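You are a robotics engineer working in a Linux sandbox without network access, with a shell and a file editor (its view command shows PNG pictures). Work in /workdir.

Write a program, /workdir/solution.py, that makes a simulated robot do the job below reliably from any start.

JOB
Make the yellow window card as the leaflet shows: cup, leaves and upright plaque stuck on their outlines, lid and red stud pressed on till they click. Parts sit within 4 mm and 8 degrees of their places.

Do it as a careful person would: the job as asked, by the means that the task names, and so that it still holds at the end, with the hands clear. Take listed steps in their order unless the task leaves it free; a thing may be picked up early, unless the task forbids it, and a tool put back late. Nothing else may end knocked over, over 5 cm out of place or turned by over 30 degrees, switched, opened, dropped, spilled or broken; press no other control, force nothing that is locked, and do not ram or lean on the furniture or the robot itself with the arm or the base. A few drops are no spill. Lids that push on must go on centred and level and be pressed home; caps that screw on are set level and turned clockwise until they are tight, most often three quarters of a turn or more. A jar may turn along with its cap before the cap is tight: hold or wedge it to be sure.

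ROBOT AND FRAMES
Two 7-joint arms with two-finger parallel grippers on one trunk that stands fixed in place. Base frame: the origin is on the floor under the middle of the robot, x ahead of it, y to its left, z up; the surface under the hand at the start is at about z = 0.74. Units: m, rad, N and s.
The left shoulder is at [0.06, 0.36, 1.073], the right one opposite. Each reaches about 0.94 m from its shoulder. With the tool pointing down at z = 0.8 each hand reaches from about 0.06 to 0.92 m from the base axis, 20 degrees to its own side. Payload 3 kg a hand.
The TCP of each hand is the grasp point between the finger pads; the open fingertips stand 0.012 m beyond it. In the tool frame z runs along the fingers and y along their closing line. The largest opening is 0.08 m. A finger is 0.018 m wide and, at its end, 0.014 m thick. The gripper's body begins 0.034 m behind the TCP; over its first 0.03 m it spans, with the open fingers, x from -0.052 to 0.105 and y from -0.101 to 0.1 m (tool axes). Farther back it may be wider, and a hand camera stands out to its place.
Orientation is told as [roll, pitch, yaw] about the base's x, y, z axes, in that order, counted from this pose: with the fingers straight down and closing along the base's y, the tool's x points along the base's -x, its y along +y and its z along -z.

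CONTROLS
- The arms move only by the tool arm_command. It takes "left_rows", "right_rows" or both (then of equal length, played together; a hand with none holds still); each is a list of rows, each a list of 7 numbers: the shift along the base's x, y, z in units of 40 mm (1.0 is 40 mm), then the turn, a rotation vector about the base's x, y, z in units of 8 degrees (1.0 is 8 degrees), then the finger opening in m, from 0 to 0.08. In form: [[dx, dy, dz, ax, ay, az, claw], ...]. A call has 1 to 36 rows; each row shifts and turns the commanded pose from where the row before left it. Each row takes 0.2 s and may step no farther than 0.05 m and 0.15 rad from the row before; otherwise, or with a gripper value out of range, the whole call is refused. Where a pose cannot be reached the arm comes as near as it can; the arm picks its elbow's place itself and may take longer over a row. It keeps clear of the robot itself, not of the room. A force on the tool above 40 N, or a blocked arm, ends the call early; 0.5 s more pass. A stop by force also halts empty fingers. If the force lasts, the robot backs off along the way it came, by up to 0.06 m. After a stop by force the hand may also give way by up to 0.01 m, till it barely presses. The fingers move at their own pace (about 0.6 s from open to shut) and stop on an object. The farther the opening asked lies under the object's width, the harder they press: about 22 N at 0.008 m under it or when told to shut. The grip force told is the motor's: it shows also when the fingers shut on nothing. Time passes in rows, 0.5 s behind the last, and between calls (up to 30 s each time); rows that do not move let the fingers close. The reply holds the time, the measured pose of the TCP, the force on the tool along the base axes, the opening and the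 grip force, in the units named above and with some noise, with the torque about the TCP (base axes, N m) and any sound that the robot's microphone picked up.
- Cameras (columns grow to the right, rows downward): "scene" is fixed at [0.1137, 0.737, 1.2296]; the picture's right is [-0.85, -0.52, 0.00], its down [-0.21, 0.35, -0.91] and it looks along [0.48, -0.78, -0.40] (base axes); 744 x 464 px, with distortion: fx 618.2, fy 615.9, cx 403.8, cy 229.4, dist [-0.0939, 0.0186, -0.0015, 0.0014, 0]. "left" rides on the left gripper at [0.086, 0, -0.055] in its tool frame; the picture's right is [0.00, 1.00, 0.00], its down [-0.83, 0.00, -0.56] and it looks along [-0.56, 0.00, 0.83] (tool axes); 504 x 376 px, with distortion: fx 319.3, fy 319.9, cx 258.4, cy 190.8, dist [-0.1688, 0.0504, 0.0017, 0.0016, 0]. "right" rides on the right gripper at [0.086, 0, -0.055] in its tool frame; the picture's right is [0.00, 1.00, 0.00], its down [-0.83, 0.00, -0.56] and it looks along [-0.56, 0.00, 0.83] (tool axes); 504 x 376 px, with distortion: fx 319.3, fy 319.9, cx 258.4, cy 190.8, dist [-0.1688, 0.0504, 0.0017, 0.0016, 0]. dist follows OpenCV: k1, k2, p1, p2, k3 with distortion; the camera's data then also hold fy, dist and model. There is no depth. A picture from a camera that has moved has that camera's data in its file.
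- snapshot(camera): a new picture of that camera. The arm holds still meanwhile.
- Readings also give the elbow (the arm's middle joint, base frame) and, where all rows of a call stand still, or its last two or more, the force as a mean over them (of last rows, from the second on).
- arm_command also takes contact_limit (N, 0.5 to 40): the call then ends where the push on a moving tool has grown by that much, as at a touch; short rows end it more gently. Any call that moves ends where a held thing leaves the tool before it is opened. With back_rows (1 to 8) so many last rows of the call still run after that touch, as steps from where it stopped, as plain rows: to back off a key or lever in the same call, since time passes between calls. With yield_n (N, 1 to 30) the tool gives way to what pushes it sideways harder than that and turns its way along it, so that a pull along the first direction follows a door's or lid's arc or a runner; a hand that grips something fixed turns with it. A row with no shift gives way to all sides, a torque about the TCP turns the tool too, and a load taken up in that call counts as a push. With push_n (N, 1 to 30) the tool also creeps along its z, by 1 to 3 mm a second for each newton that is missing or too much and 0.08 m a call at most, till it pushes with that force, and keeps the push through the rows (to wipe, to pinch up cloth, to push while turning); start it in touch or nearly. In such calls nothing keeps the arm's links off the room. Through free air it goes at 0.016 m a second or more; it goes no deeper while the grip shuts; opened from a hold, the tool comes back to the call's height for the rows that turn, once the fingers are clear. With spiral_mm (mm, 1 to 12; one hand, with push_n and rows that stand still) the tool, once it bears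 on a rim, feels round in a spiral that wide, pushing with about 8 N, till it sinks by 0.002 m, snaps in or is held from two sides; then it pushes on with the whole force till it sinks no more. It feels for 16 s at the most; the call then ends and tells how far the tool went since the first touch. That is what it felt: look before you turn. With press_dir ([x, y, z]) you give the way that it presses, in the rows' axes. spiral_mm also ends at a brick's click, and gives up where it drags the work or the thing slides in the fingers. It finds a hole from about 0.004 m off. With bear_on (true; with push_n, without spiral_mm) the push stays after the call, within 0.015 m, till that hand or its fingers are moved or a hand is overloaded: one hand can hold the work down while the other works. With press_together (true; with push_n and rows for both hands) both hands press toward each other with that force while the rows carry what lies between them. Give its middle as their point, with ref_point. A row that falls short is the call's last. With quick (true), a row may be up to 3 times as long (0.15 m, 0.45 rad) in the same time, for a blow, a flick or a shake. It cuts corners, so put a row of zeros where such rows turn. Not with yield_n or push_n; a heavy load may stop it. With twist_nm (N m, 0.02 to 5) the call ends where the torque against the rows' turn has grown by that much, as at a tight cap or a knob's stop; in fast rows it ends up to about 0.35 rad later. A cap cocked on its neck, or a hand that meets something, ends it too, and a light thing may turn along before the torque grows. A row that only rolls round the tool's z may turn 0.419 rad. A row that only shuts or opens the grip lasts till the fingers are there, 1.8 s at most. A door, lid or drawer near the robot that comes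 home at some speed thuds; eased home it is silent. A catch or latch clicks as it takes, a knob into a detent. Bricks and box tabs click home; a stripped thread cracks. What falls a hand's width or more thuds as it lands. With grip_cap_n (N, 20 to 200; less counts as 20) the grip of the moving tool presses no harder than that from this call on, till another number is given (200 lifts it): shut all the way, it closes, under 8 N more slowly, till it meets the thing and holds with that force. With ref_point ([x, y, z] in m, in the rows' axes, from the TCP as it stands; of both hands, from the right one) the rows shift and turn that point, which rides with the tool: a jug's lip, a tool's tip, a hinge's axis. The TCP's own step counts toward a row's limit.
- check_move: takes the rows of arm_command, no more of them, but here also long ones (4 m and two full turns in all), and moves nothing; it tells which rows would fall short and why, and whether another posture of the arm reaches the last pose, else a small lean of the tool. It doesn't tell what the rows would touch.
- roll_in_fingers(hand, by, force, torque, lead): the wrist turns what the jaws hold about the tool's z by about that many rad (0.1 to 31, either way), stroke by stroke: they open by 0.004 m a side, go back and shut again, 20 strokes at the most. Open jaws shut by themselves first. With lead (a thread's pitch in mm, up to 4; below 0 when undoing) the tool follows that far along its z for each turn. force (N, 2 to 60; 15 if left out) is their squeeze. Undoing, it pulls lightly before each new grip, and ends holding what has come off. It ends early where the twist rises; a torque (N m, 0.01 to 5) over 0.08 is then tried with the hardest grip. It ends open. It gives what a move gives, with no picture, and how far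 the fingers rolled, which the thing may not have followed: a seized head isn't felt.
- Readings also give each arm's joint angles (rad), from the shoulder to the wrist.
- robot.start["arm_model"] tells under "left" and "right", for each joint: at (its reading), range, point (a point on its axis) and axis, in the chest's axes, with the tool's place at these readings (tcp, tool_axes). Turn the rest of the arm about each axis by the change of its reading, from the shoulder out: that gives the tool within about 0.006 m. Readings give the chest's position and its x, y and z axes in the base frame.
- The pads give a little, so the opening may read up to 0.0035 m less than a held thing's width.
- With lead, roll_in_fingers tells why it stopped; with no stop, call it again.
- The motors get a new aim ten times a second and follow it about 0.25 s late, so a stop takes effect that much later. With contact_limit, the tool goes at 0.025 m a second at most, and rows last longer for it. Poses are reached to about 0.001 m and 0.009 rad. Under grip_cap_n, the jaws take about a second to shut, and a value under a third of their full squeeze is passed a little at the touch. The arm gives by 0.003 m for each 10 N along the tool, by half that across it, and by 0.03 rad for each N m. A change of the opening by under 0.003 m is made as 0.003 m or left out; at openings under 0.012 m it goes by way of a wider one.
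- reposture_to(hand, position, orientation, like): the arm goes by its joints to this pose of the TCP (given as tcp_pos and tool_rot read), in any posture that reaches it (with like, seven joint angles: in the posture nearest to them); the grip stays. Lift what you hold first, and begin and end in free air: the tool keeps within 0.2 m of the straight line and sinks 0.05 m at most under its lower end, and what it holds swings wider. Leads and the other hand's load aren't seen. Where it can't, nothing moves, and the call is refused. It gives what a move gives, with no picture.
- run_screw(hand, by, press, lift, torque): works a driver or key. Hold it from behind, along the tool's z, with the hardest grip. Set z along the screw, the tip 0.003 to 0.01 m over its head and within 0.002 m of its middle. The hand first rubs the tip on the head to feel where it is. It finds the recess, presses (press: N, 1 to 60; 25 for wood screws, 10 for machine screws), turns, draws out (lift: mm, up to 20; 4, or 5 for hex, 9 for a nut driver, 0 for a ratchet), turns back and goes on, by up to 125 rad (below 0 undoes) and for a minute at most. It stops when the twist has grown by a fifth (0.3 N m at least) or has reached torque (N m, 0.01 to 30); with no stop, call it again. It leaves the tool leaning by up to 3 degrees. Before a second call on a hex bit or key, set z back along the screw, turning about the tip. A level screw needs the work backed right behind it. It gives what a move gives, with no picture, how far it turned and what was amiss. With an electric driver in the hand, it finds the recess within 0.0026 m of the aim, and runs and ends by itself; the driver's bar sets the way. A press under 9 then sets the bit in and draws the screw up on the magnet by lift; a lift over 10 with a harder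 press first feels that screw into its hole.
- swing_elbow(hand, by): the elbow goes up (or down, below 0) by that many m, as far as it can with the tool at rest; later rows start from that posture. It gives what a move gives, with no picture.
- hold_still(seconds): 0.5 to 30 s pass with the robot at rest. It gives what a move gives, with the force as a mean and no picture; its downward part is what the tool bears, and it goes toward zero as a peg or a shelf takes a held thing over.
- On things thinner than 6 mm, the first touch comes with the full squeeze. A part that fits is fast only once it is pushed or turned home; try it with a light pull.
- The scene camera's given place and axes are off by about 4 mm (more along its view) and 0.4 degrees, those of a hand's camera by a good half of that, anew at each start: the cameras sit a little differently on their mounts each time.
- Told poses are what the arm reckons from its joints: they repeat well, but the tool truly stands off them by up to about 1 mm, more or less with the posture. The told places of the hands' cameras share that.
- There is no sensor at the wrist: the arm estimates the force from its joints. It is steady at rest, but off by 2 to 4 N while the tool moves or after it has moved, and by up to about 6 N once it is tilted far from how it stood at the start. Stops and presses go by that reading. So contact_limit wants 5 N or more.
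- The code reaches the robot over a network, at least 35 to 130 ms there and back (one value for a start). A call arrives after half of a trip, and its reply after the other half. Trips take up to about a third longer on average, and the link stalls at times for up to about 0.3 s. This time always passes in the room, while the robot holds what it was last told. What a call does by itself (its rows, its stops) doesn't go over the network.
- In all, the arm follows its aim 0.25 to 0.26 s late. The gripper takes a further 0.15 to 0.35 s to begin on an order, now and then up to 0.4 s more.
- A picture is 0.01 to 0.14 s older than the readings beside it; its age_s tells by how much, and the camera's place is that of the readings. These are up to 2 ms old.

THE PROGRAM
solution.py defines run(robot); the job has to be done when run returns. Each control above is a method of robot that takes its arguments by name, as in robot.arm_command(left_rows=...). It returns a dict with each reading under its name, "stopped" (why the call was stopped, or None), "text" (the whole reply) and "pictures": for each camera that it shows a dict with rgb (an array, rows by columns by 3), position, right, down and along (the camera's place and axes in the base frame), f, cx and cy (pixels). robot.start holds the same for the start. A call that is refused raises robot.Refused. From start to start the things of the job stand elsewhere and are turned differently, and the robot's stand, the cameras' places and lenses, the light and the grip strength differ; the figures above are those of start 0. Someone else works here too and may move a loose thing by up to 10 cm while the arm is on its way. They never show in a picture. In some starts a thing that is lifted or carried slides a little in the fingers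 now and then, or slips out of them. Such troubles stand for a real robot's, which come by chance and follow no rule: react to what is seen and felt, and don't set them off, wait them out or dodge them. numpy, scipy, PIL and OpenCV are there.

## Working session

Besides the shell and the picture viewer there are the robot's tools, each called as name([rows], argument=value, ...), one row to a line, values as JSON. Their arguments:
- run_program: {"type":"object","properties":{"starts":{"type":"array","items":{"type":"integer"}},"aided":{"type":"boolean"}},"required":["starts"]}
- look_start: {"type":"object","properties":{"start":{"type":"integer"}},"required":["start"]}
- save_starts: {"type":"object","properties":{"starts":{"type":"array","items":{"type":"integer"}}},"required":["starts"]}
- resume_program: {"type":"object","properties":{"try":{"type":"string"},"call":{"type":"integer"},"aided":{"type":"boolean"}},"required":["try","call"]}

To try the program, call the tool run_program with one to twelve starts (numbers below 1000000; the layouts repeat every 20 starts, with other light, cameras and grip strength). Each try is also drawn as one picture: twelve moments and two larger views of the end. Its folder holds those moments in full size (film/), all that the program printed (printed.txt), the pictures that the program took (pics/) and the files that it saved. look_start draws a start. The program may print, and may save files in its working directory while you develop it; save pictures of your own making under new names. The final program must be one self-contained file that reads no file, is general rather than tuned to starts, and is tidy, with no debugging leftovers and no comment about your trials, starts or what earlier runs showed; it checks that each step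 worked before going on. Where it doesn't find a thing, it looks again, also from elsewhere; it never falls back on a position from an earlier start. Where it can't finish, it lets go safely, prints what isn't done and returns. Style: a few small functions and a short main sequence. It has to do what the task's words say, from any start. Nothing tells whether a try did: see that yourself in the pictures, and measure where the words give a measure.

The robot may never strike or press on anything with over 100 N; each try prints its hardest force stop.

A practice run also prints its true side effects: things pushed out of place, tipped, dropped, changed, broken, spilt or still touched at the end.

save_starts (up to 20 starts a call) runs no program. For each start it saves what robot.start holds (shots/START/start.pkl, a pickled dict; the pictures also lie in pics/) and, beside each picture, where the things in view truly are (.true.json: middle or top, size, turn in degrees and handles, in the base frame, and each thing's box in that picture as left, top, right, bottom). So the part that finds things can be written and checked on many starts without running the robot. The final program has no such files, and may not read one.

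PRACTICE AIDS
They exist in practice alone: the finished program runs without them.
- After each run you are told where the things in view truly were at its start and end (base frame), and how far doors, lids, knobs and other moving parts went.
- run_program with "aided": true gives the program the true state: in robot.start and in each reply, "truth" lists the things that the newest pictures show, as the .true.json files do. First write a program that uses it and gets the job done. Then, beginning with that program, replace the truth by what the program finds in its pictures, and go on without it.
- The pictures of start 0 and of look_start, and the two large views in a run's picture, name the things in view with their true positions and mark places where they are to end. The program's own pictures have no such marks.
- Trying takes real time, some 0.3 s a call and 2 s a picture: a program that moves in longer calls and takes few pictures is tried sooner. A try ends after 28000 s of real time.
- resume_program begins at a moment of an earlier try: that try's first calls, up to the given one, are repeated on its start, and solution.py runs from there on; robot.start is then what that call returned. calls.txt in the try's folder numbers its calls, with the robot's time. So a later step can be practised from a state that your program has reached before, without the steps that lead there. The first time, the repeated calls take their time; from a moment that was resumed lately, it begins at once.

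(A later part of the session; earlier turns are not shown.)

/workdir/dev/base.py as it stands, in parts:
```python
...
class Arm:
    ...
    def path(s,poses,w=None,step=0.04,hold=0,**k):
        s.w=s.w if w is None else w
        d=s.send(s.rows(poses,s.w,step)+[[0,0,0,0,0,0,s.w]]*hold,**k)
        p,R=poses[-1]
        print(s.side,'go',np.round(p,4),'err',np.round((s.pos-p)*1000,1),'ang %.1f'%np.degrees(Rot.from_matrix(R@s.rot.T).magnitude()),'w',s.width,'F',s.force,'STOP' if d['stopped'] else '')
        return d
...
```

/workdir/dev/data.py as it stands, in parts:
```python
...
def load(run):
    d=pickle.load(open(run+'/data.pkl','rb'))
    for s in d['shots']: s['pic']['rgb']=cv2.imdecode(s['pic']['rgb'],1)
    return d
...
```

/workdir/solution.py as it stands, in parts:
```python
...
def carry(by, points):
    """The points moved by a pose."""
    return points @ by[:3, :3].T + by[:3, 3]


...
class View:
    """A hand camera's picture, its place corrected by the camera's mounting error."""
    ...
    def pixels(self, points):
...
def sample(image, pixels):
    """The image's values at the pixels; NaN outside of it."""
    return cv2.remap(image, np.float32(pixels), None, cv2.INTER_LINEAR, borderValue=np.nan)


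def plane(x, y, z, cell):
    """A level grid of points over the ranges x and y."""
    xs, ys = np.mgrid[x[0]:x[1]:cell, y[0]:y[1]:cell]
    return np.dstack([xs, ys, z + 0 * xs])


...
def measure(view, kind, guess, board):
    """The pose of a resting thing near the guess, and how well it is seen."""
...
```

View /workdir/runs/116_start429/film.png

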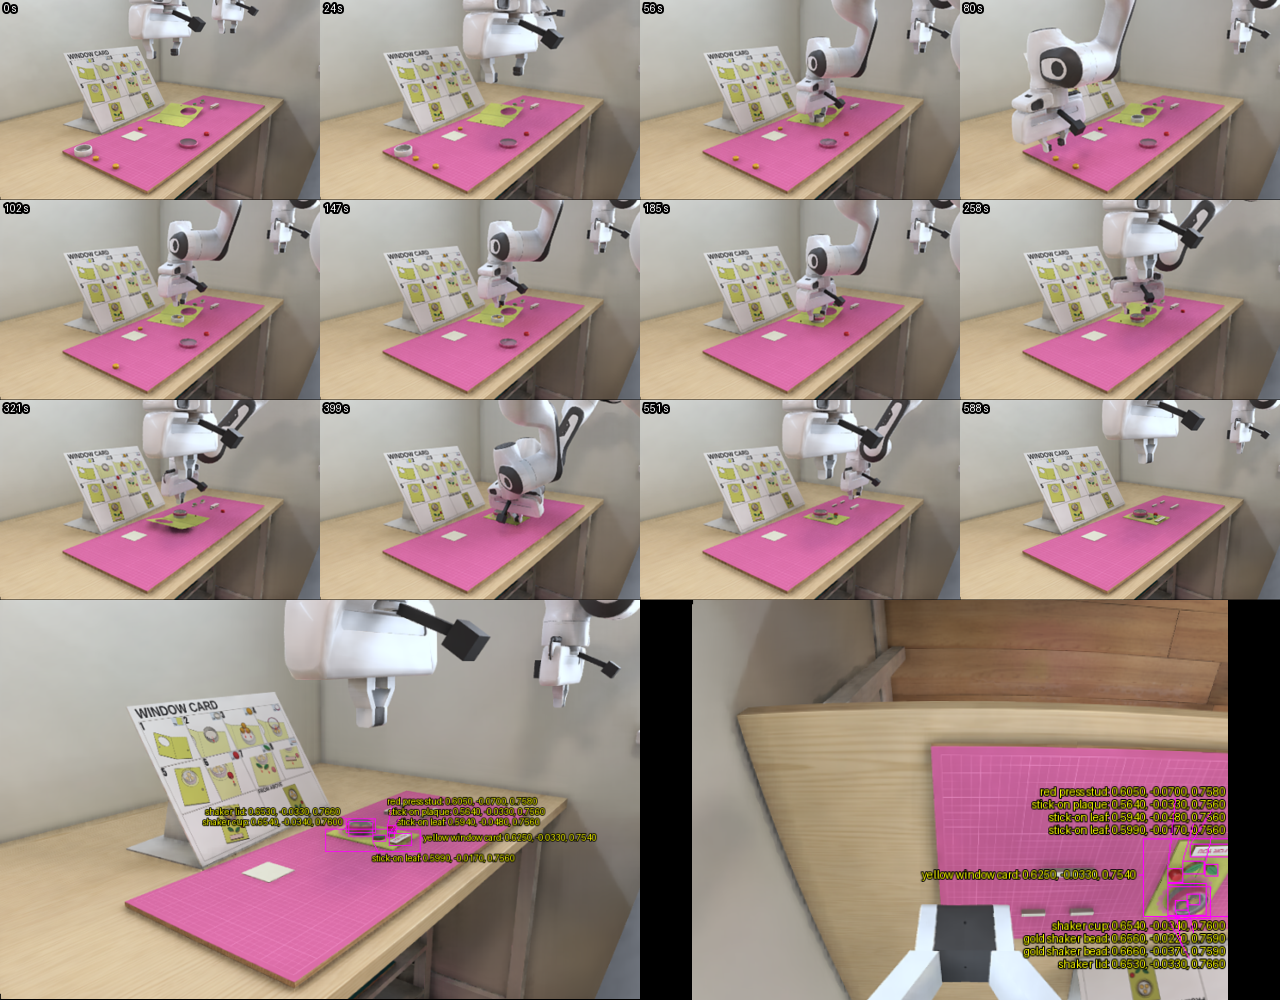

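```bash
cd /workdir; cat dev/unaided.py; ls runs/116_start425 runs/116_start425/pics | tail -30; tail -45 runs/116_start425/calls.txt | cut -c1-200
```

```text
import sys,json,glob; sys.path.insert(0,'/workdir/dev')
import numpy as np,cv2
def pic(run,name):
    f=glob.glob(f'/workdir/runs/{run}/pics/{name}.json')[0]; d=json.load(open(f)); d['rgb']=cv2.imread(f[:-4]+'png')[...,::-1].copy(); return d
def hand_of(p):
    c=np.eye(4); c[:3,:3]=np.array([p['right'],p['down'],p['along']]).T; c[:3,3]=p['position']
    a=np.radians(34); m=np.eye(4); m[:3,:3]=np.array([[0,1,0],[np.cos(a),0,np.sin(a)],[np.sin(a),0,-np.cos(a)]]).T; m[:3,3]=-.086,0,.055
    return c@np.linalg.inv(m)
284_right.json
284_right.png
293_right.json
293_right.png
300_right.json
300_right.png
302_right.json
302_right.png
304_right.json
304_right.png
311_right.json
311_right.png
313_right.json
313_right.png
322_right.json
322_right.png
329_right.json
329_right.png
331_right.json
331_right.png
333_right.json
333_right.png
340_right.json
340_right.png
342_right.json
342_right.png
350_right.json
350_right.png
358_right.json
358_right.png
274 438.3 s arm_command
275 439.8 s arm_command
276 441.3 s arm_command
277 442.7 s arm_command
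278 444.1 s arm_command
279 444.2 s snapshot
280 446.5 s arm_command
281 447.7 s arm_command
282 450.3 s arm_command
283 452.5 s arm_command
284 454.0 s arm_command
285 455.4 s arm_command
286 455.5 s snapshot
287 459.8 s arm_command
288 459.9 s snapshot
289 461.9 s arm_command
290 462.1 s snapshot
291 463.4 s arm_command
292 465.2 s arm_command
293 467.2 s arm_command
294 468.6 s arm_command
295 471.1 s arm_command
296 471.2 s snapshot
297 472.7 s arm_command
298 472.9 s snapshot
299 474.2 s arm_command
300 477.1 s arm_command
301 478.1 s arm_command
302 479.7 s arm_command
303 480.9 s arm_command
304 482.3 s arm_command
305 483.8 s arm_command
306 483.9 s snapshot
307 486.3 s arm_command
308 487.5 s arm_command
309 490.4 s arm_command
310 492.6 s arm_command
311 494.0 s arm_command
312 495.5 s arm_command
313 495.6 s snapshot
314 497.3 s arm_command
315 498.5 s arm_command
316 501.5 s arm_command
317 503.5 s reposture_to
318 504.9 s arm_command
```

```bash
cd /workdir && ls runs | tail -50; cat dev/end.py; cat dev/debug.py | head -120
```

```text
106_start410
106_start411
106_start412
106_start413
106_start414
106_start415
106_start416
106_start417
106_start418
106_start419
107_start415
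108_start419
109_start155
109_start175
109_start195
109_start415
110_start415
111_start415
112_start157
112_start158
112_start159
112_start161
112_start162
112_start163
112_start165
112_start167
112_start170
112_start171
112_start172
112_start174
113_start167
114_start182
114_start183
114_start186
114_start187
114_start190
114_start192
114_start197
114_start387
115_start197
116_start420
116_start421
116_start422
116_start423
116_start424
116_start425
116_start426
116_start427
116_start428
116_start429
"""end.py RUN : end errors in the card frame from the END line of aided logs"""
import sys,glob,numpy as np
for d in sorted(glob.glob(f'/workdir/runs/{sys.argv[1]}_*')):
    L=open(d+'/log.txt').read(); T=eval(L.strip().split('\n')[-1][4:]); c=[t for t in T if t[0]=='card']
    if not c: print(d[-3:],'no card'); continue
    c=c[0]; a=np.radians(c[2]); R=np.array([[np.cos(a),np.sin(a)],[-np.sin(a),np.cos(a)]]); o=[]
    for k,u,v,y in (('cup',0,30,None),('leaf',-16,-27,-35),('leaf',13,-33,35),('plaque',0,-60,0)):
        E=[(R@(np.array(t[1][:2])-c[1][:2])*1000-[u,v],t) for t in T if t[0]==k]
        if E:
            e,t=min(E,key=lambda e:np.linalg.norm(e[0])); o.append(f"{k[0]}({e[0]:+.0f},{e[1]:+.0f}"+('' if y is None else f",{(t[2]-c[2]-y+90)%180-90:+.0f}d")+')')
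    print(d[-12:],*o,'grasps failed',L.count('grasp False'),'lost',L.count('check_hold False'),'track',L.count('track_card False'),'surveys',L.count(' survey {'),open(d+'/printed.txt').read()[:12])


# ======== dev only ========
import pickle, sys, traceback, os
np.set_printoptions(precision=1,suppress=True,linewidth=200)
LOG=open('log.txt','w'); SHOTS=[]; G={'truth':[], 'n':0}
def log(*a): print(*a,file=LOG,flush=True)
def fmt(p): return f'{np.round(p[:3,3]*1000,1).tolist()}{np.round(angles(p),1).tolist()}'.replace(', ',' ')
def tkind(x):
    n=x['name']
    if 'leaflet' in n or 'cover' in n: return n.split()[-1]
    return {'yellow window card':'card','shaker cup':'cup','gold shaker bead':'bead','stick-on leaf':'leaf','stick-on plaque':'plaque','shaker lid':'lid','red press stud':'stud'}.get(n,n)
def true(kind,p):
    c=[x for x in G['truth'] if tkind(x)==kind.split()[-1]]
    if not c: return 'T?'
    x=min(c,key=lambda x:np.linalg.norm(np.array(x['centre'])-p[:3,3]))
    e=(carry(p,np.array([0,0,x['size'][2]/2]))-x['centre'])*1000
    return f"Terr{np.round(e,1).tolist()} yaw{x['yaw']} tilt{x['tilt']}".replace(', ',' ')
class Spy:
    def __init__(s,r): s.r=r; s.start=r.start; s.Refused=r.Refused
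    def __getattr__(s,n):
        def f(**k):
            d=getattr(s.r,n)(**k); G['n']+=1
            if n=='snapshot':
                G['truth']=d.get('truth') or []; h=G['bench'].left if k['camera']=='left' else G['bench'].right
                p=dict(d['pictures'][k['camera']]); p['rgb']=cv2.imencode('.png',p['rgb'])[1]
                who=[fr.name for fr in traceback.extract_stack() if fr.name not in('f','w','look','<lambda>','run','<module>','<listcomp>')][-2:]
                SHOTS.append(dict(n=G['n'],who=who,side=h.side,pic=p,truth=G['truth'],pose=h.pose,kind=h.kind,held=h.held,mount=h.mount,card=G['bench'].card,board=G['bench'].board,card_kind=G['bench'].card_kind))
                log(G['n'],'  snap',h.side[0],'/'.join(who))
            elif n in('swing_elbow','reposture_to'): log(G['n'],'repost',k['hand'],d[k['hand']+'_joint angles'],d[k['hand']+'_elbow'],d['stopped'])
            elif n=='arm_command':
                G['truth']=d.get('truth') or G['truth']
                side='left' if 'left_rows' in k else 'right'; o={a:b for a,b in k.items() if 'rows' not in a and a!='press_dir'}
                if d['stopped'] and 'force on the tool changed' not in d['stopped']: log(G['n'],'STOPTEXT',d['stopped'],d[side+'_tcp_pos'],d[side+'_joint angles'],d[side+'_elbow'])
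                G['reply']=d
                if o or d['stopped'] or d.get('heard'):
                    log(G['n'],'   ',side[0],o,'z',d[side+'_tcp_pos'][2],'w',d[side+'_width'],'F',d[side+'_wrist_force'],(d['stopped'] or '')[:60],d.get('heard') or '')
            for sd in 'left','right':
                j=d.get(sd+'_joint angles')
                if j and n=='arm_command' and (abs(j[0])>1.3 or (sd=='right' and d['right_elbow'][1]<-.44)) and G.get('flip'+sd,-99)<G['n']-20: G['flip'+sd]=G['n']; log(G['n'],'FLIP',sd,j,d[sd+'_elbow'],d[sd+'_tcp_pos'])
            if 'right_elbow' in d: G['ey']=min(G.get('ey',0),d['right_elbow'][1])
            return d
        return f
def spy(cls,name,after):
    g=getattr(cls,name) if cls else globals()[name]
    def w(*a,**k):
        r=g(*a,**k); m=after(r,*a,**k)
        if m: log(G['n'],name,m)
        return r
    setattr(cls,name,w) if cls else globals().__setitem__(name,w)
_fit=fit
def fit(*a,**k):
    r=_fit(*a,**k); G['share']=round(float(r[1]),2); G['last']=(G.get('last',[])+[G['share']])[-3:]; return r
spy(Bench,'__init__',lambda r,b,robot:G.__setitem__('bench',b))
spy(Bench,'survey',lambda r,b,*a:str({k:len(v) for k,v in b.things.items()})+(' card '+fmt(b.card) if b.card is not None else ''))
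spy(Bench,'track_card',lambda r,b,v:f"{r} {G['share']} {fmt(b.card)} {true('card',b.card)}")
spy(Bench,'find_card',lambda r,b,h:f"{fmt(b.card)} {true('card',b.card)}")
spy(Bench,'check_hold',lambda r,b,h,v:f"{r} {h.kind} {G['last']} {fmt(h.held)} {true(h.kind,h.pose@h.held) if r else ''}")
spy(Bench,'inspect',lambda r,b,h,k,p:k+f" {G['share']} "+' '.join(fmt(t)+true(k,b.card@p@t) for t in r))
spy(Bench,'grasp',lambda r,b,h,k,t,g,v:f"{r} {h.side} {k} {fmt(t)} grip {angles(g.pose)} {'SPARE' if g.spare else ''}")
spy(None,'pinpoint',lambda r,v,k,t:'None' if r is None else fmt(r)+true(k,r))
spy(None,'is_shut',lambda r,b:str(r))
spy(Bench,'set_aside',lambda r,b,h,s:fmt(s))
spy(Bench,'travel',lambda r,b,h,g:np.linalg.norm((h.pose-g)[:3,3])>.002 and f"off {(h.pose-g)[:3,3]*1000} at {fmt(g)}")
_travel=Bench.travel; RNG=np.random.default_rng(); G['drops']={}
def travel(b,h,g):
    caller=[fr.name for fr in traceback.extract_stack()][-2]
    key=(G.get('step'),h.kind)
    if caller=='bring' and h.kind in DROP and G['drops'].get(key,0)<DROP[h.kind] and (gap(g,h.pose)>.02):
        G['drops'][key]=G['drops'].get(key,0)+1
        f=RNG.choice([0.02,RNG.uniform(),RNG.uniform(0,.5),RNG.uniform(.7,1),1]) if STOP!='lid' else 1-RNG.uniform(0,.02)/gap(g,h.pose); k=h.kind
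        at=pose(*(h.pose[:3,3]*(1-f)+g[:3,3]*f),*(h.attitude(h.pose)*(1-f)+h.attitude(g)*f)); at[2,3]=max(at[2,3],BOARD+CARRY+.015)
        _travel(b,h,at); p=h.pose@h.held; h.set_fingers(min(h.width+.008,.08)); h.set_fingers(0); h.send(np.zeros((3,6)))
        h.look(); c=[x for x in G['truth'] if tkind(x)==k]
        x=min(c,key=lambda x:np.linalg.norm(np.array(x['centre'][:2])-p[:2,3])) if c else None
        log(G['n'],'DROP',k,round(f,2),fmt(p),x and (x['centre'],x['yaw'],'tilt',x['tilt']))
    try: return _travel(b,h,g)
    except Unfinished:
        d=G['reply']; log(G['n'],'MISSED',fmt(g),'at',fmt(h.pose),'strain',h.strain(g),d[h.side+'_joint angles'],d['text'][:500].replace('\n',' ')); raise
Bench.travel=travel
_run=run
def run(robot):
    for n in list(STEPS):
        def w(b,n=n,f=STEPS[n]):
            log(G['n'],'=== step',n); G['step']=n
            if n==STOP: raise Unfinished('dev stop')
            f(b)
        STEPS[n]=w
    try: _run(Spy(robot))
    except Exception: traceback.print_exc(file=LOG); print(traceback.format_exc()[-400:])
    finally:
        log('END',[(tkind(x),x['centre'],x.get('yaw'),x.get('tilt')) for x in G['truth']])
        pickle.dump(SHOTS,open('shots.pkl','wb')); LOG.close()
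def TL(k): return [(x['centre'],x['yaw'],x['tilt']) for x in G['truth'] if tkind(x)==k]
spy(Bench,'turn',lambda r,b,k,t,on_edge:f"{k} {fmt(t)} edge {on_edge} -> {TL(k)}")
spy(Bench,'hand_over',lambda r,b,h,w:f"{r.side} {r.kind} {r.width} min elbow y {G.pop('ey')}")
spy(None,'level_beads',lambda r,b:f"{TL('bead')}")
def flip_test(b):
    b.survey()
    for k in ('leaf','plaque'):
        t=b.things[k][0]; b.forget(t,[k]); b.turn(k,t@pose(yaw=90*(k=='leaf')),on_edge=False)
        b.turn_up(k,b.survey())
        if k=='leaf': continue
        t=min(b.things[k],key=lambda t:t[2,3])@pose(yaw=90*(k=='leaf')); b.forget(t,[k])
        h,g=b.handiest(t,[gripping(BY_ENDS[k],y,24) for y in (0,180)]); h.opening=g.opening; b.travel(h,raised(t@g.pose,CLOSE))
        if h.take(k,t,g):
            h.held=pose(0,0,-.025,lean=52); b.set_aside(h,b.free_spot(t)); log(G['n'],'STOOD',TL(k))
        for _ in range(2): b.turn_up(k,b.survey())
    raise Unfinished('dev stop')
_run2=run
def run(robot):
    if STOP=='flip': STEPS['cup']=flip_test
    _run2(robot)
def creep_test(b):
    b.survey(); h=b.right
    for t,off in zip(b.things['leaf'],(3,12)):
        g=gripping(BY_ENDS['leaf'],0,0); t=t@pose(yaw=90); t=min(t,t@pose(yaw=180),key=lambda t:abs(angles(t)[0]-10))
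        h.opening=g.opening; b.travel(h,raised(t@g.pose,CLOSE)); h.take('leaf',t@pose(yaw=off),g); W=[h.width]
        for i in range(8): h.send(np.zeros((10,6))); W.append(h.width)
        for i in range(4): h.move(h.pose@pose(.05*(-1)**(i+1))); W.append(h.width)
```

```bash
cd /workdir && for r in 103 109 112 114; do python dev/end.py $r 2>/dev/null | cut -c1-70; done; sed -n '/=== step plaque/,$p' runs/112_start157/log.txt | cut -c1-200 | head -40; sed -n '/=== step plaque/,$p' runs/112_start161/log.txt | cut -c1-200 | head -40
```

```text
103_start136 c(+0,+0) l(-1,+0,+0d) l(+2,+1,+0d) p(-1,-1,-1d) grasps fa
109_start155 c(-0,-0) l(-98,-224,+86d) l(-127,-218,+16d) p(-199,-168,+
109_start175 c(-0,-1) l(-94,-222,+87d) l(-123,-216,+17d) p(-194,-168,+
109_start195 c(-0,+1) l(-95,-224,+87d) l(-124,-218,+17d) p(-196,-169,+
109_start415 c(-0,+1) l(-92,-222,+87d) l(-121,-216,+17d) p(-193,-167,+
112_start157 c(+0,+0) l(-2,+2,+0d) l(-0,+0,+0d) p(+0,-1,+0d) grasps fa
112_start158 c(+0,+0) l(-1,+1,+1d) l(+1,+1,+0d) p(-1,-2,+0d) grasps fa
112_start159 c(+1,+1) l(+0,-0,+0d) l(+0,+1,+1d) p(-0,-1,+1d) grasps fa
112_start161 c(-1,-0) l(+0,+1,+0d) l(-0,+1,-1d) p(+1,-1,+0d) grasps fa
112_start162 c(-0,+0) l(-0,+0,+0d) l(+0,+1,+0d) p(-0,-2,+0d) grasps fa
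112_start163 c(-0,+0) l(-0,+0,+0d) l(-2,-0,+0d) p(-1,-2,-1d) grasps fa
112_start165 c(+1,+0) l(-1,+1,+0d) l(-0,-0,+0d) p(-0,-1,+0d) grasps fa
112_start167 c(-0,-1) l(-0,+0,+0d) l(-29,+6,-70d) p(+132,+24,-1d) gras
112_start170 c(-1,-1) l(-2,-0,+0d) l(-1,+1,-1d) p(-1,-2,+0d) grasps fa
112_start171 c(-1,+1) l(-1,-0,+0d) l(-0,-1,+0d) p(-1,-1,+0d) grasps fa
112_start172 c(-1,+1) l(-1,+1,+0d) l(-2,-0,+0d) p(-1,-2,+0d) grasps fa
112_start174 c(+0,+0) l(-1,+1,+0d) l(-1,+1,+0d) p(-0,-2,+1d) grasps fa
114_start182 c(-0,+1) l(-1,+1,-4d) l(+1,+1,+0d) p(-1,-2,-1d) grasps fa
114_start183 c(+1,-1) l(-1,-0,+0d) l(+0,+1,+1d) p(+1,-1,+0d) grasps fa
114_start186 c(-115,-83) l(+46,+40,+37d) l(+17,+46,-33d) p(+67,-6,+2d)
114_start187 c(+2,-0) l(-0,+1,+0d) l(-2,-1,+1d) p(-1,-2,+0d) grasps fa
114_start190 c(+0,+1) l(-2,+2,+0d) l(+0,+1,+0d) p(-2,-0,+0d) grasps fa
114_start192 c(-1,-1) l(+1,-1,+0d) l(+0,-0,+0d) p(-1,+0,+0d) grasps fa
114_start197 c(+2,-1) l(-0,+0,+0d) l(-29,+6,-70d) p(+141,+30,-1d) gras
114_start387 c(+0,-1) l(-2,+0,+1d) l(-0,-1,+0d) p(-0,-2,+0d) grasps fa
324 === step plaque
326   snap r fetch/pick
328   snap r pick/grasp
330     r {'contact_limit': 8} z 0.7712 w 0.0699 F [0.4, 0.4, 0.6]  
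331     r {'grip_cap_n': 200} z 0.7712 w 0.055 F [0.5, 0.3, 0.8]  
332 grasp True right plaque [599.8 -169.3 758.5][0.1 0.0 0.0] grip [ 0. -0.  0.] 
334   snap r stick_on/bring
334 check_hold True plaque [0.98, 0.98, 0.1] [0.8 0.2 -13.2][0.3 1.5 -0.0] Terr[0.8 0.8 0.1] yaw-91.0 tilt0
334 track_card True 0.23 [622.3 -33.0 751.8][-91.2 0.4 0.0] Terr[-0.7 1.0 1.8] yaw-91.0 tilt0
336   snap r stick_on/bring
336 check_hold True plaque [1.0, 1.0, 0.12] [0.8 0.1 -13.3][0.1 1.5 -0.0] Terr[0.9 0.1 -0.8] yaw-91.0 tilt1
336 track_card True 0.41 [622.4 -33.1 751.6][-91.2 0.2 0.2] Terr[-0.6 0.9 1.6] yaw-91.0 tilt0
338     r {'contact_limit': 6} z 0.7659 w 0.055 F [0.6, -0.3, 1.6] stopped in row 10 (right hand): the force on the tool change 
340     r {'grip_cap_n': 200} z 0.766 w 0.059 F [0.5, -0.3, 0.3]  
341     r {'grip_cap_n': 200} z 0.766 w 0.067 F [0.6, -0.3, 0.3]  
344   snap r sits/inspect
344 track_card True 0.65 [622.8 -33.0 751.9][-91.2 0.3 -0.0] Terr[-0.2 1.0 1.9] yaw-91.0 tilt0
344 inspect plaque 1.0 [-1.2 0.1 -0.1][-0.0 0.0 -0.0]Terr[-0.3 0.3 0.9] yaw-91.0 tilt0
347     r {'contact_limit': 6} z 0.7699 w 0.0 F [0.5, -0.2, 0.5] stopped in row 11 (right hand): the force on the tool change 
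348     r {'push_n': 10} z 0.7694 w 0.0 F [0.2, 0.1, 9.5]  
351   snap r sits/inspect
351 track_card True 0.61 [623.6 -32.8 752.0][-91.2 0.3 -0.1] Terr[-0.4 0.2 2.0] yaw-91.0 tilt0
351 inspect plaque 1.0 [-1.3 0.1 -0.1][-0.1 0.1 -0.0]Terr[-0.7 0.5 1.1] yaw-91.0 tilt0
355 repost right [0.019, -0.642, 0.01, 2.868, 0.01, 0.913, 0.023] [-0.063, -0.362, 1.3761] None
END [('card', [0.624, -0.033, 0.754], -91.0, 0), ('cup', [0.654, -0.034, 0.759], 92.0, 0), ('bead', [0.665, -0.039, 0.759], -27.0, 0), ('bead', [0.646, -0.039, 0.759], 45.0, 0), ('bead', [0.655, -0.02
294 === step plaque
296   snap r fetch/pick
298   snap r pick/grasp
300     r {'contact_limit': 8} z 0.7719 w 0.0699 F [0.3, -0.6, -2.3]  
301     r {'grip_cap_n': 200} z 0.772 w 0.0549 F [0.1, -0.5, -2.1]  
302 grasp True right plaque [599.5 -269.8 759.4][0.0 0.0 0.0] grip [ 0. -0.  0.] 
304   snap r stick_on/bring
304 check_hold True plaque [0.96, 0.98, 0.1] [0.9 0.2 -12.8][-0.4 1.1 0.1] Terr[0.6 0.3 0.6] yaw-90.0 tilt0
304 track_card True 0.24 [625.2 -33.6 752.5][-90.9 0.2 -0.2] Terr[-0.8 0.4 2.5] yaw-91.0 tilt0
306   snap r stick_on/bring
306 check_hold True plaque [1.0, 1.0, 0.14] [1.1 0.4 -13.1][-0.3 1.1 0.1] Terr[0.8 0.1 0.4] yaw-91.0 tilt1
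306 track_card True 0.42 [625.2 -33.6 752.6][-90.9 0.0 0.0] Terr[-0.8 0.4 2.6] yaw-91.0 tilt0
308     r {'contact_limit': 6} z 0.7665 w 0.0549 F [1.5, 0.0, -0.5] stopped in row 10 (right hand): the force on the tool change 
310     r {'grip_cap_n': 200} z 0.7666 w 0.0579 F [1.3, -0.1, -1.6]  
311     r {'grip_cap_n': 200} z 0.7666 w 0.0669 F [1.4, 0.0, -1.6]  
314   snap r sits/inspect
314 track_card True 0.64 [625.4 -33.6 752.8][-90.9 0.1 -0.2] Terr[-0.6 -0.6 2.8] yaw-91.0 tilt0
314 inspect plaque 1.0 [-1.8 -1.2 -0.1][0.4 0.0 -0.0]Terr[-1.4 0.3 2.1] yaw-91.0 tilt0
317     r {'contact_limit': 6} z 0.7708 w 0.0 F [-0.8, -0.8, 1.7] stopped in row 10 (right hand): the force on the tool change 
318     r {'push_n': 10} z 0.7703 w 0.0 F [-1.6, -1.6, 10.1]  
321   snap r sits/inspect
321 track_card True 0.72 [626.5 -33.0 752.8][-91.0 0.1 -0.3] Terr[-0.5 0.0 2.8] yaw-91.0 tilt0
321 inspect plaque 1.0 [-1.8 -1.2 -0.1][0.5 0.0 -0.0]Terr[-1.3 -0.0 2.1] yaw-91.0 tilt0
325 repost right [0.021, -0.642, 0.012, 2.869, 0.009, 0.913, 0.021] [-0.064, -0.3621, 1.375] None
END [('card', [0.627, -0.033, 0.754], -91.0, 0), ('cup', [0.657, -0.033, 0.76], 67.0, 0), ('bead', [0.658, -0.022, 0.759], 153.0, 0), ('bead', [0.668, -0.038, 0.759], 9.0, 0), ('bead', [0.648, -0.036,
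```

```bash
cd /workdir && cat > dev/plq.py <<'EOF'
import sys,pickle,glob; sys.path.insert(0,'/workdir/dev'); sys.path.insert(0,'/workdir')
import numpy as np,cv2
from solution import *
rows=[]
for d in sorted(glob.glob('/workdir/runs/112_*'))[:5]:
    S=pickle.load(open(d+'/shots.pkl','rb')); tiles=[]
    for s in S[-9:]:
        if s['who'][-1] not in('inspect','bring'): continue
        p=dict(s['pic']); p['rgb']=cv2.imdecode(p['rgb'],1); v=View(p,s['mount'])
        card,sh=measure(v,'shut card',s['card'],s['board'])
        T={x['name']:x for x in s['truth']}
        pl=T.get('stick-on plaque'); c=T.get('yellow window card')
        placed=pl and pl['centre'][2]<.758
        z=0.0076 if placed else 0.0026
        g=plane((-0.05,0.05),(-0.08,-0.04),z,0.00025)
        im=np.nan_to_num(sample(p['rgb'].astype(np.float32),v.pixels(carry(card,g)))).astype(np.uint8).transpose(1,0,2)[::-1].copy()
        for yy in (-0.052,-0.060,-0.068): cv2.line(im,(0,int((-0.04-yy)/.00025)),(30,int((-0.04-yy)/.00025)),(255,0,0),1); cv2.line(im,(370,int((-0.04-yy)/.00025)),(400,int((-0.04-yy)/.00025)),(255,0,0),1)
        tiles.append(im); print(d[-3:],s['n'],s['who'],pl and (pl['centre'],pl['size']),c and (c['centre'],c['size']),np.round(card[:3,3],4))
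    rows.append(np.hstack([tiles[0],tiles[1],tiles[-1]]))
cv2.imwrite('/tmp/a.png',np.vstack(rows)[...,::-1])
EOF
python dev/plq.py
```

```text
157 309 ['stick_on', 'bring'] ([0.6, -0.17, 0.761], [0.056, 0.016, 0.005]) ([0.622, -0.034, 0.754], [0.1, 0.15, 0.008]) [ 0.6224 -0.0325  0.7514]
157 317 ['sits', 'inspect'] ([0.6, -0.17, 0.761], [0.056, 0.016, 0.005]) ([0.622, -0.034, 0.754], [0.1, 0.15, 0.008]) [ 0.6229 -0.0323  0.7519]
157 324 ['sits', 'inspect'] ([0.6, -0.17, 0.761], [0.056, 0.016, 0.005]) ([0.623, -0.034, 0.754], [0.1, 0.15, 0.008]) [ 0.6236 -0.0319  0.7518]
157 334 ['stick_on', 'bring'] ([0.563, -0.031, 0.797], [0.056, 0.016, 0.005]) ([0.623, -0.034, 0.754], [0.1, 0.15, 0.008]) [ 0.6223 -0.033   0.7518]
157 336 ['stick_on', 'bring'] ([0.562, -0.032, 0.772], [0.056, 0.016, 0.005]) ([0.623, -0.034, 0.754], [0.1, 0.15, 0.008]) [ 0.6224 -0.0331  0.7516]
157 344 ['sits', 'inspect'] ([0.562, -0.032, 0.756], [0.056, 0.016, 0.005]) ([0.623, -0.034, 0.754], [0.1, 0.15, 0.008]) [ 0.6228 -0.033   0.7519]
157 351 ['sits', 'inspect'] ([0.563, -0.032, 0.756], [0.056, 0.016, 0.005]) ([0.624, -0.033, 0.754], [0.1, 0.15, 0.008]) [ 0.6236 -0.0328  0.752 ]
158 279 ['stick_on', 'bring'] ([0.65, -0.17, 0.761], [0.056, 0.016, 0.005]) ([0.624, -0.031, 0.754], [0.1, 0.15, 0.008]) [ 0.6238 -0.0302  0.7521]
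158 287 ['sits', 'inspect'] ([0.65, -0.17, 0.761], [0.056, 0.016, 0.005]) ([0.623, -0.031, 0.754], [0.1, 0.15, 0.008]) [ 0.6234 -0.0302  0.7526]
158 294 ['sits', 'inspect'] ([0.65, -0.17, 0.761], [0.056, 0.016, 0.005]) ([0.624, -0.031, 0.754], [0.1, 0.15, 0.008]) [ 0.6238 -0.0297  0.7525]
158 304 ['stick_on', 'bring'] ([0.564, -0.031, 0.797], [0.056, 0.016, 0.005]) ([0.624, -0.031, 0.754], [0.1, 0.15, 0.008]) [ 0.6228 -0.0306  0.7522]
158 306 ['stick_on', 'bring'] ([0.563, -0.032, 0.773], [0.056, 0.016, 0.005]) ([0.624, -0.031, 0.754], [0.1, 0.15, 0.008]) [ 0.6229 -0.0307  0.7521]
158 314 ['sits', 'inspect'] ([0.562, -0.033, 0.756], [0.056, 0.016, 0.005]) ([0.624, -0.033, 0.754], [0.1, 0.15, 0.008]) [ 0.6224 -0.0328  0.7526]
158 321 ['sits', 'inspect'] ([0.563, -0.033, 0.756], [0.056, 0.016, 0.005]) ([0.625, -0.032, 0.754], [0.1, 0.15, 0.008]) [ 0.6234 -0.0321  0.7527]
159 246 ['stick_on', 'bring'] ([0.7, -0.17, 0.761], [0.056, 0.016, 0.005]) ([0.626, -0.029, 0.754], [0.1, 0.15, 0.008]) [ 0.6247 -0.0277  0.7515]
159 254 ['sits', 'inspect'] ([0.7, -0.17, 0.761], [0.056, 0.016, 0.005]) ([0.626, -0.029, 0.754], [0.1, 0.15, 0.008]) [ 0.6245 -0.028   0.7515]
159 261 ['sits', 'inspect'] ([0.7, -0.17, 0.761], [0.056, 0.016, 0.005]) ([0.626, -0.028, 0.754], [0.1, 0.15, 0.008]) [ 0.6254 -0.0276  0.7516]
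159 271 ['stick_on', 'bring'] ([0.566, -0.028, 0.797], [0.056, 0.016, 0.005]) ([0.626, -0.028, 0.754], [0.1, 0.15, 0.008]) [ 0.6249 -0.0281  0.7516]
159 273 ['stick_on', 'bring'] ([0.564, -0.029, 0.772], [0.056, 0.016, 0.005]) ([0.626, -0.028, 0.754], [0.1, 0.15, 0.008]) [ 0.6252 -0.0282  0.7516]
159 281 ['sits', 'inspect'] ([0.565, -0.029, 0.756], [0.056, 0.016, 0.005]) ([0.627, -0.029, 0.754], [0.1, 0.15, 0.008]) [ 0.6255 -0.0283  0.7518]
159 288 ['sits', 'inspect'] ([0.566, -0.028, 0.756], [0.056, 0.016, 0.005]) ([0.627, -0.028, 0.754], [0.1, 0.15, 0.008]) [ 0.626  -0.0279  0.7518]
161 279 ['stick_on', 'bring'] ([0.6, -0.27, 0.761], [0.056, 0.016, 0.005]) ([0.623, -0.035, 0.754], [0.1, 0.15, 0.008]) [ 0.6235 -0.0341  0.7522]
161 287 ['sits', 'inspect'] ([0.6, -0.27, 0.761], [0.056, 0.016, 0.005]) ([0.625, -0.034, 0.754], [0.1, 0.15, 0.008]) [ 0.6246 -0.0331  0.7525]
161 294 ['sits', 'inspect'] ([0.6, -0.27, 0.761], [0.056, 0.016, 0.005]) ([0.626, -0.034, 0.754], [0.1, 0.15, 0.008]) [ 0.6258 -0.0322  0.7529]
161 304 ['stick_on', 'bring'] ([0.566, -0.031, 0.796], [0.056, 0.016, 0.005]) ([0.626, -0.034, 0.754], [0.1, 0.15, 0.008]) [ 0.6252 -0.0336  0.7525]
161 306 ['stick_on', 'bring'] ([0.565, -0.033, 0.773], [0.056, 0.016, 0.005]) ([0.626, -0.034, 0.754], [0.1, 0.15, 0.008]) [ 0.6252 -0.0336  0.7526]
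161 314 ['sits', 'inspect'] ([0.565, -0.034, 0.756], [0.056, 0.016, 0.005]) ([0.626, -0.033, 0.754], [0.1, 0.15, 0.008]) [ 0.6254 -0.0336  0.7528]
161 321 ['sits', 'inspect'] ([0.566, -0.033, 0.756], [0.056, 0.016, 0.005]) ([0.627, -0.033, 0.754], [0.1, 0.15, 0.008]) [ 0.6265 -0.033   0.7528]
162 273 ['stick_on', 'bring'] ([0.75, -0.17, 0.761], [0.056, 0.016, 0.005]) ([0.674, -0.029, 0.754], [0.1, 0.15, 0.008]) [ 0.6735 -0.0278  0.7515]
162 281 ['sits', 'inspect'] ([0.75, -0.17, 0.761], [0.056, 0.016, 0.005]) ([0.674, -0.029, 0.754], [0.1, 0.15, 0.008]) [ 0.6732 -0.0282  0.7518]
162 288 ['sits', 'inspect'] ([0.75, -0.17, 0.761], [0.056, 0.016, 0.005]) ([0.675, -0.028, 0.754], [0.1, 0.15, 0.008]) [ 0.6747 -0.0273  0.7518]
162 298 ['stick_on', 'bring'] ([0.615, -0.028, 0.797], [0.056, 0.016, 0.005]) ([0.675, -0.028, 0.754], [0.1, 0.15, 0.008]) [ 0.6742 -0.0283  0.7516]
162 300 ['stick_on', 'bring'] ([0.614, -0.028, 0.772], [0.056, 0.016, 0.005]) ([0.675, -0.028, 0.754], [0.1, 0.15, 0.008]) [ 0.6742 -0.0286  0.7516]
162 308 ['sits', 'inspect'] ([0.613, -0.029, 0.756], [0.056, 0.016, 0.005]) ([0.675, -0.028, 0.754], [0.1, 0.15, 0.008]) [ 0.6743 -0.0287  0.7518]
162 315 ['sits', 'inspect'] ([0.614, -0.028, 0.756], [0.056, 0.016, 0.005]) ([0.676, -0.027, 0.754], [0.1, 0.15, 0.008]) [ 0.6754 -0.028   0.7521]
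```

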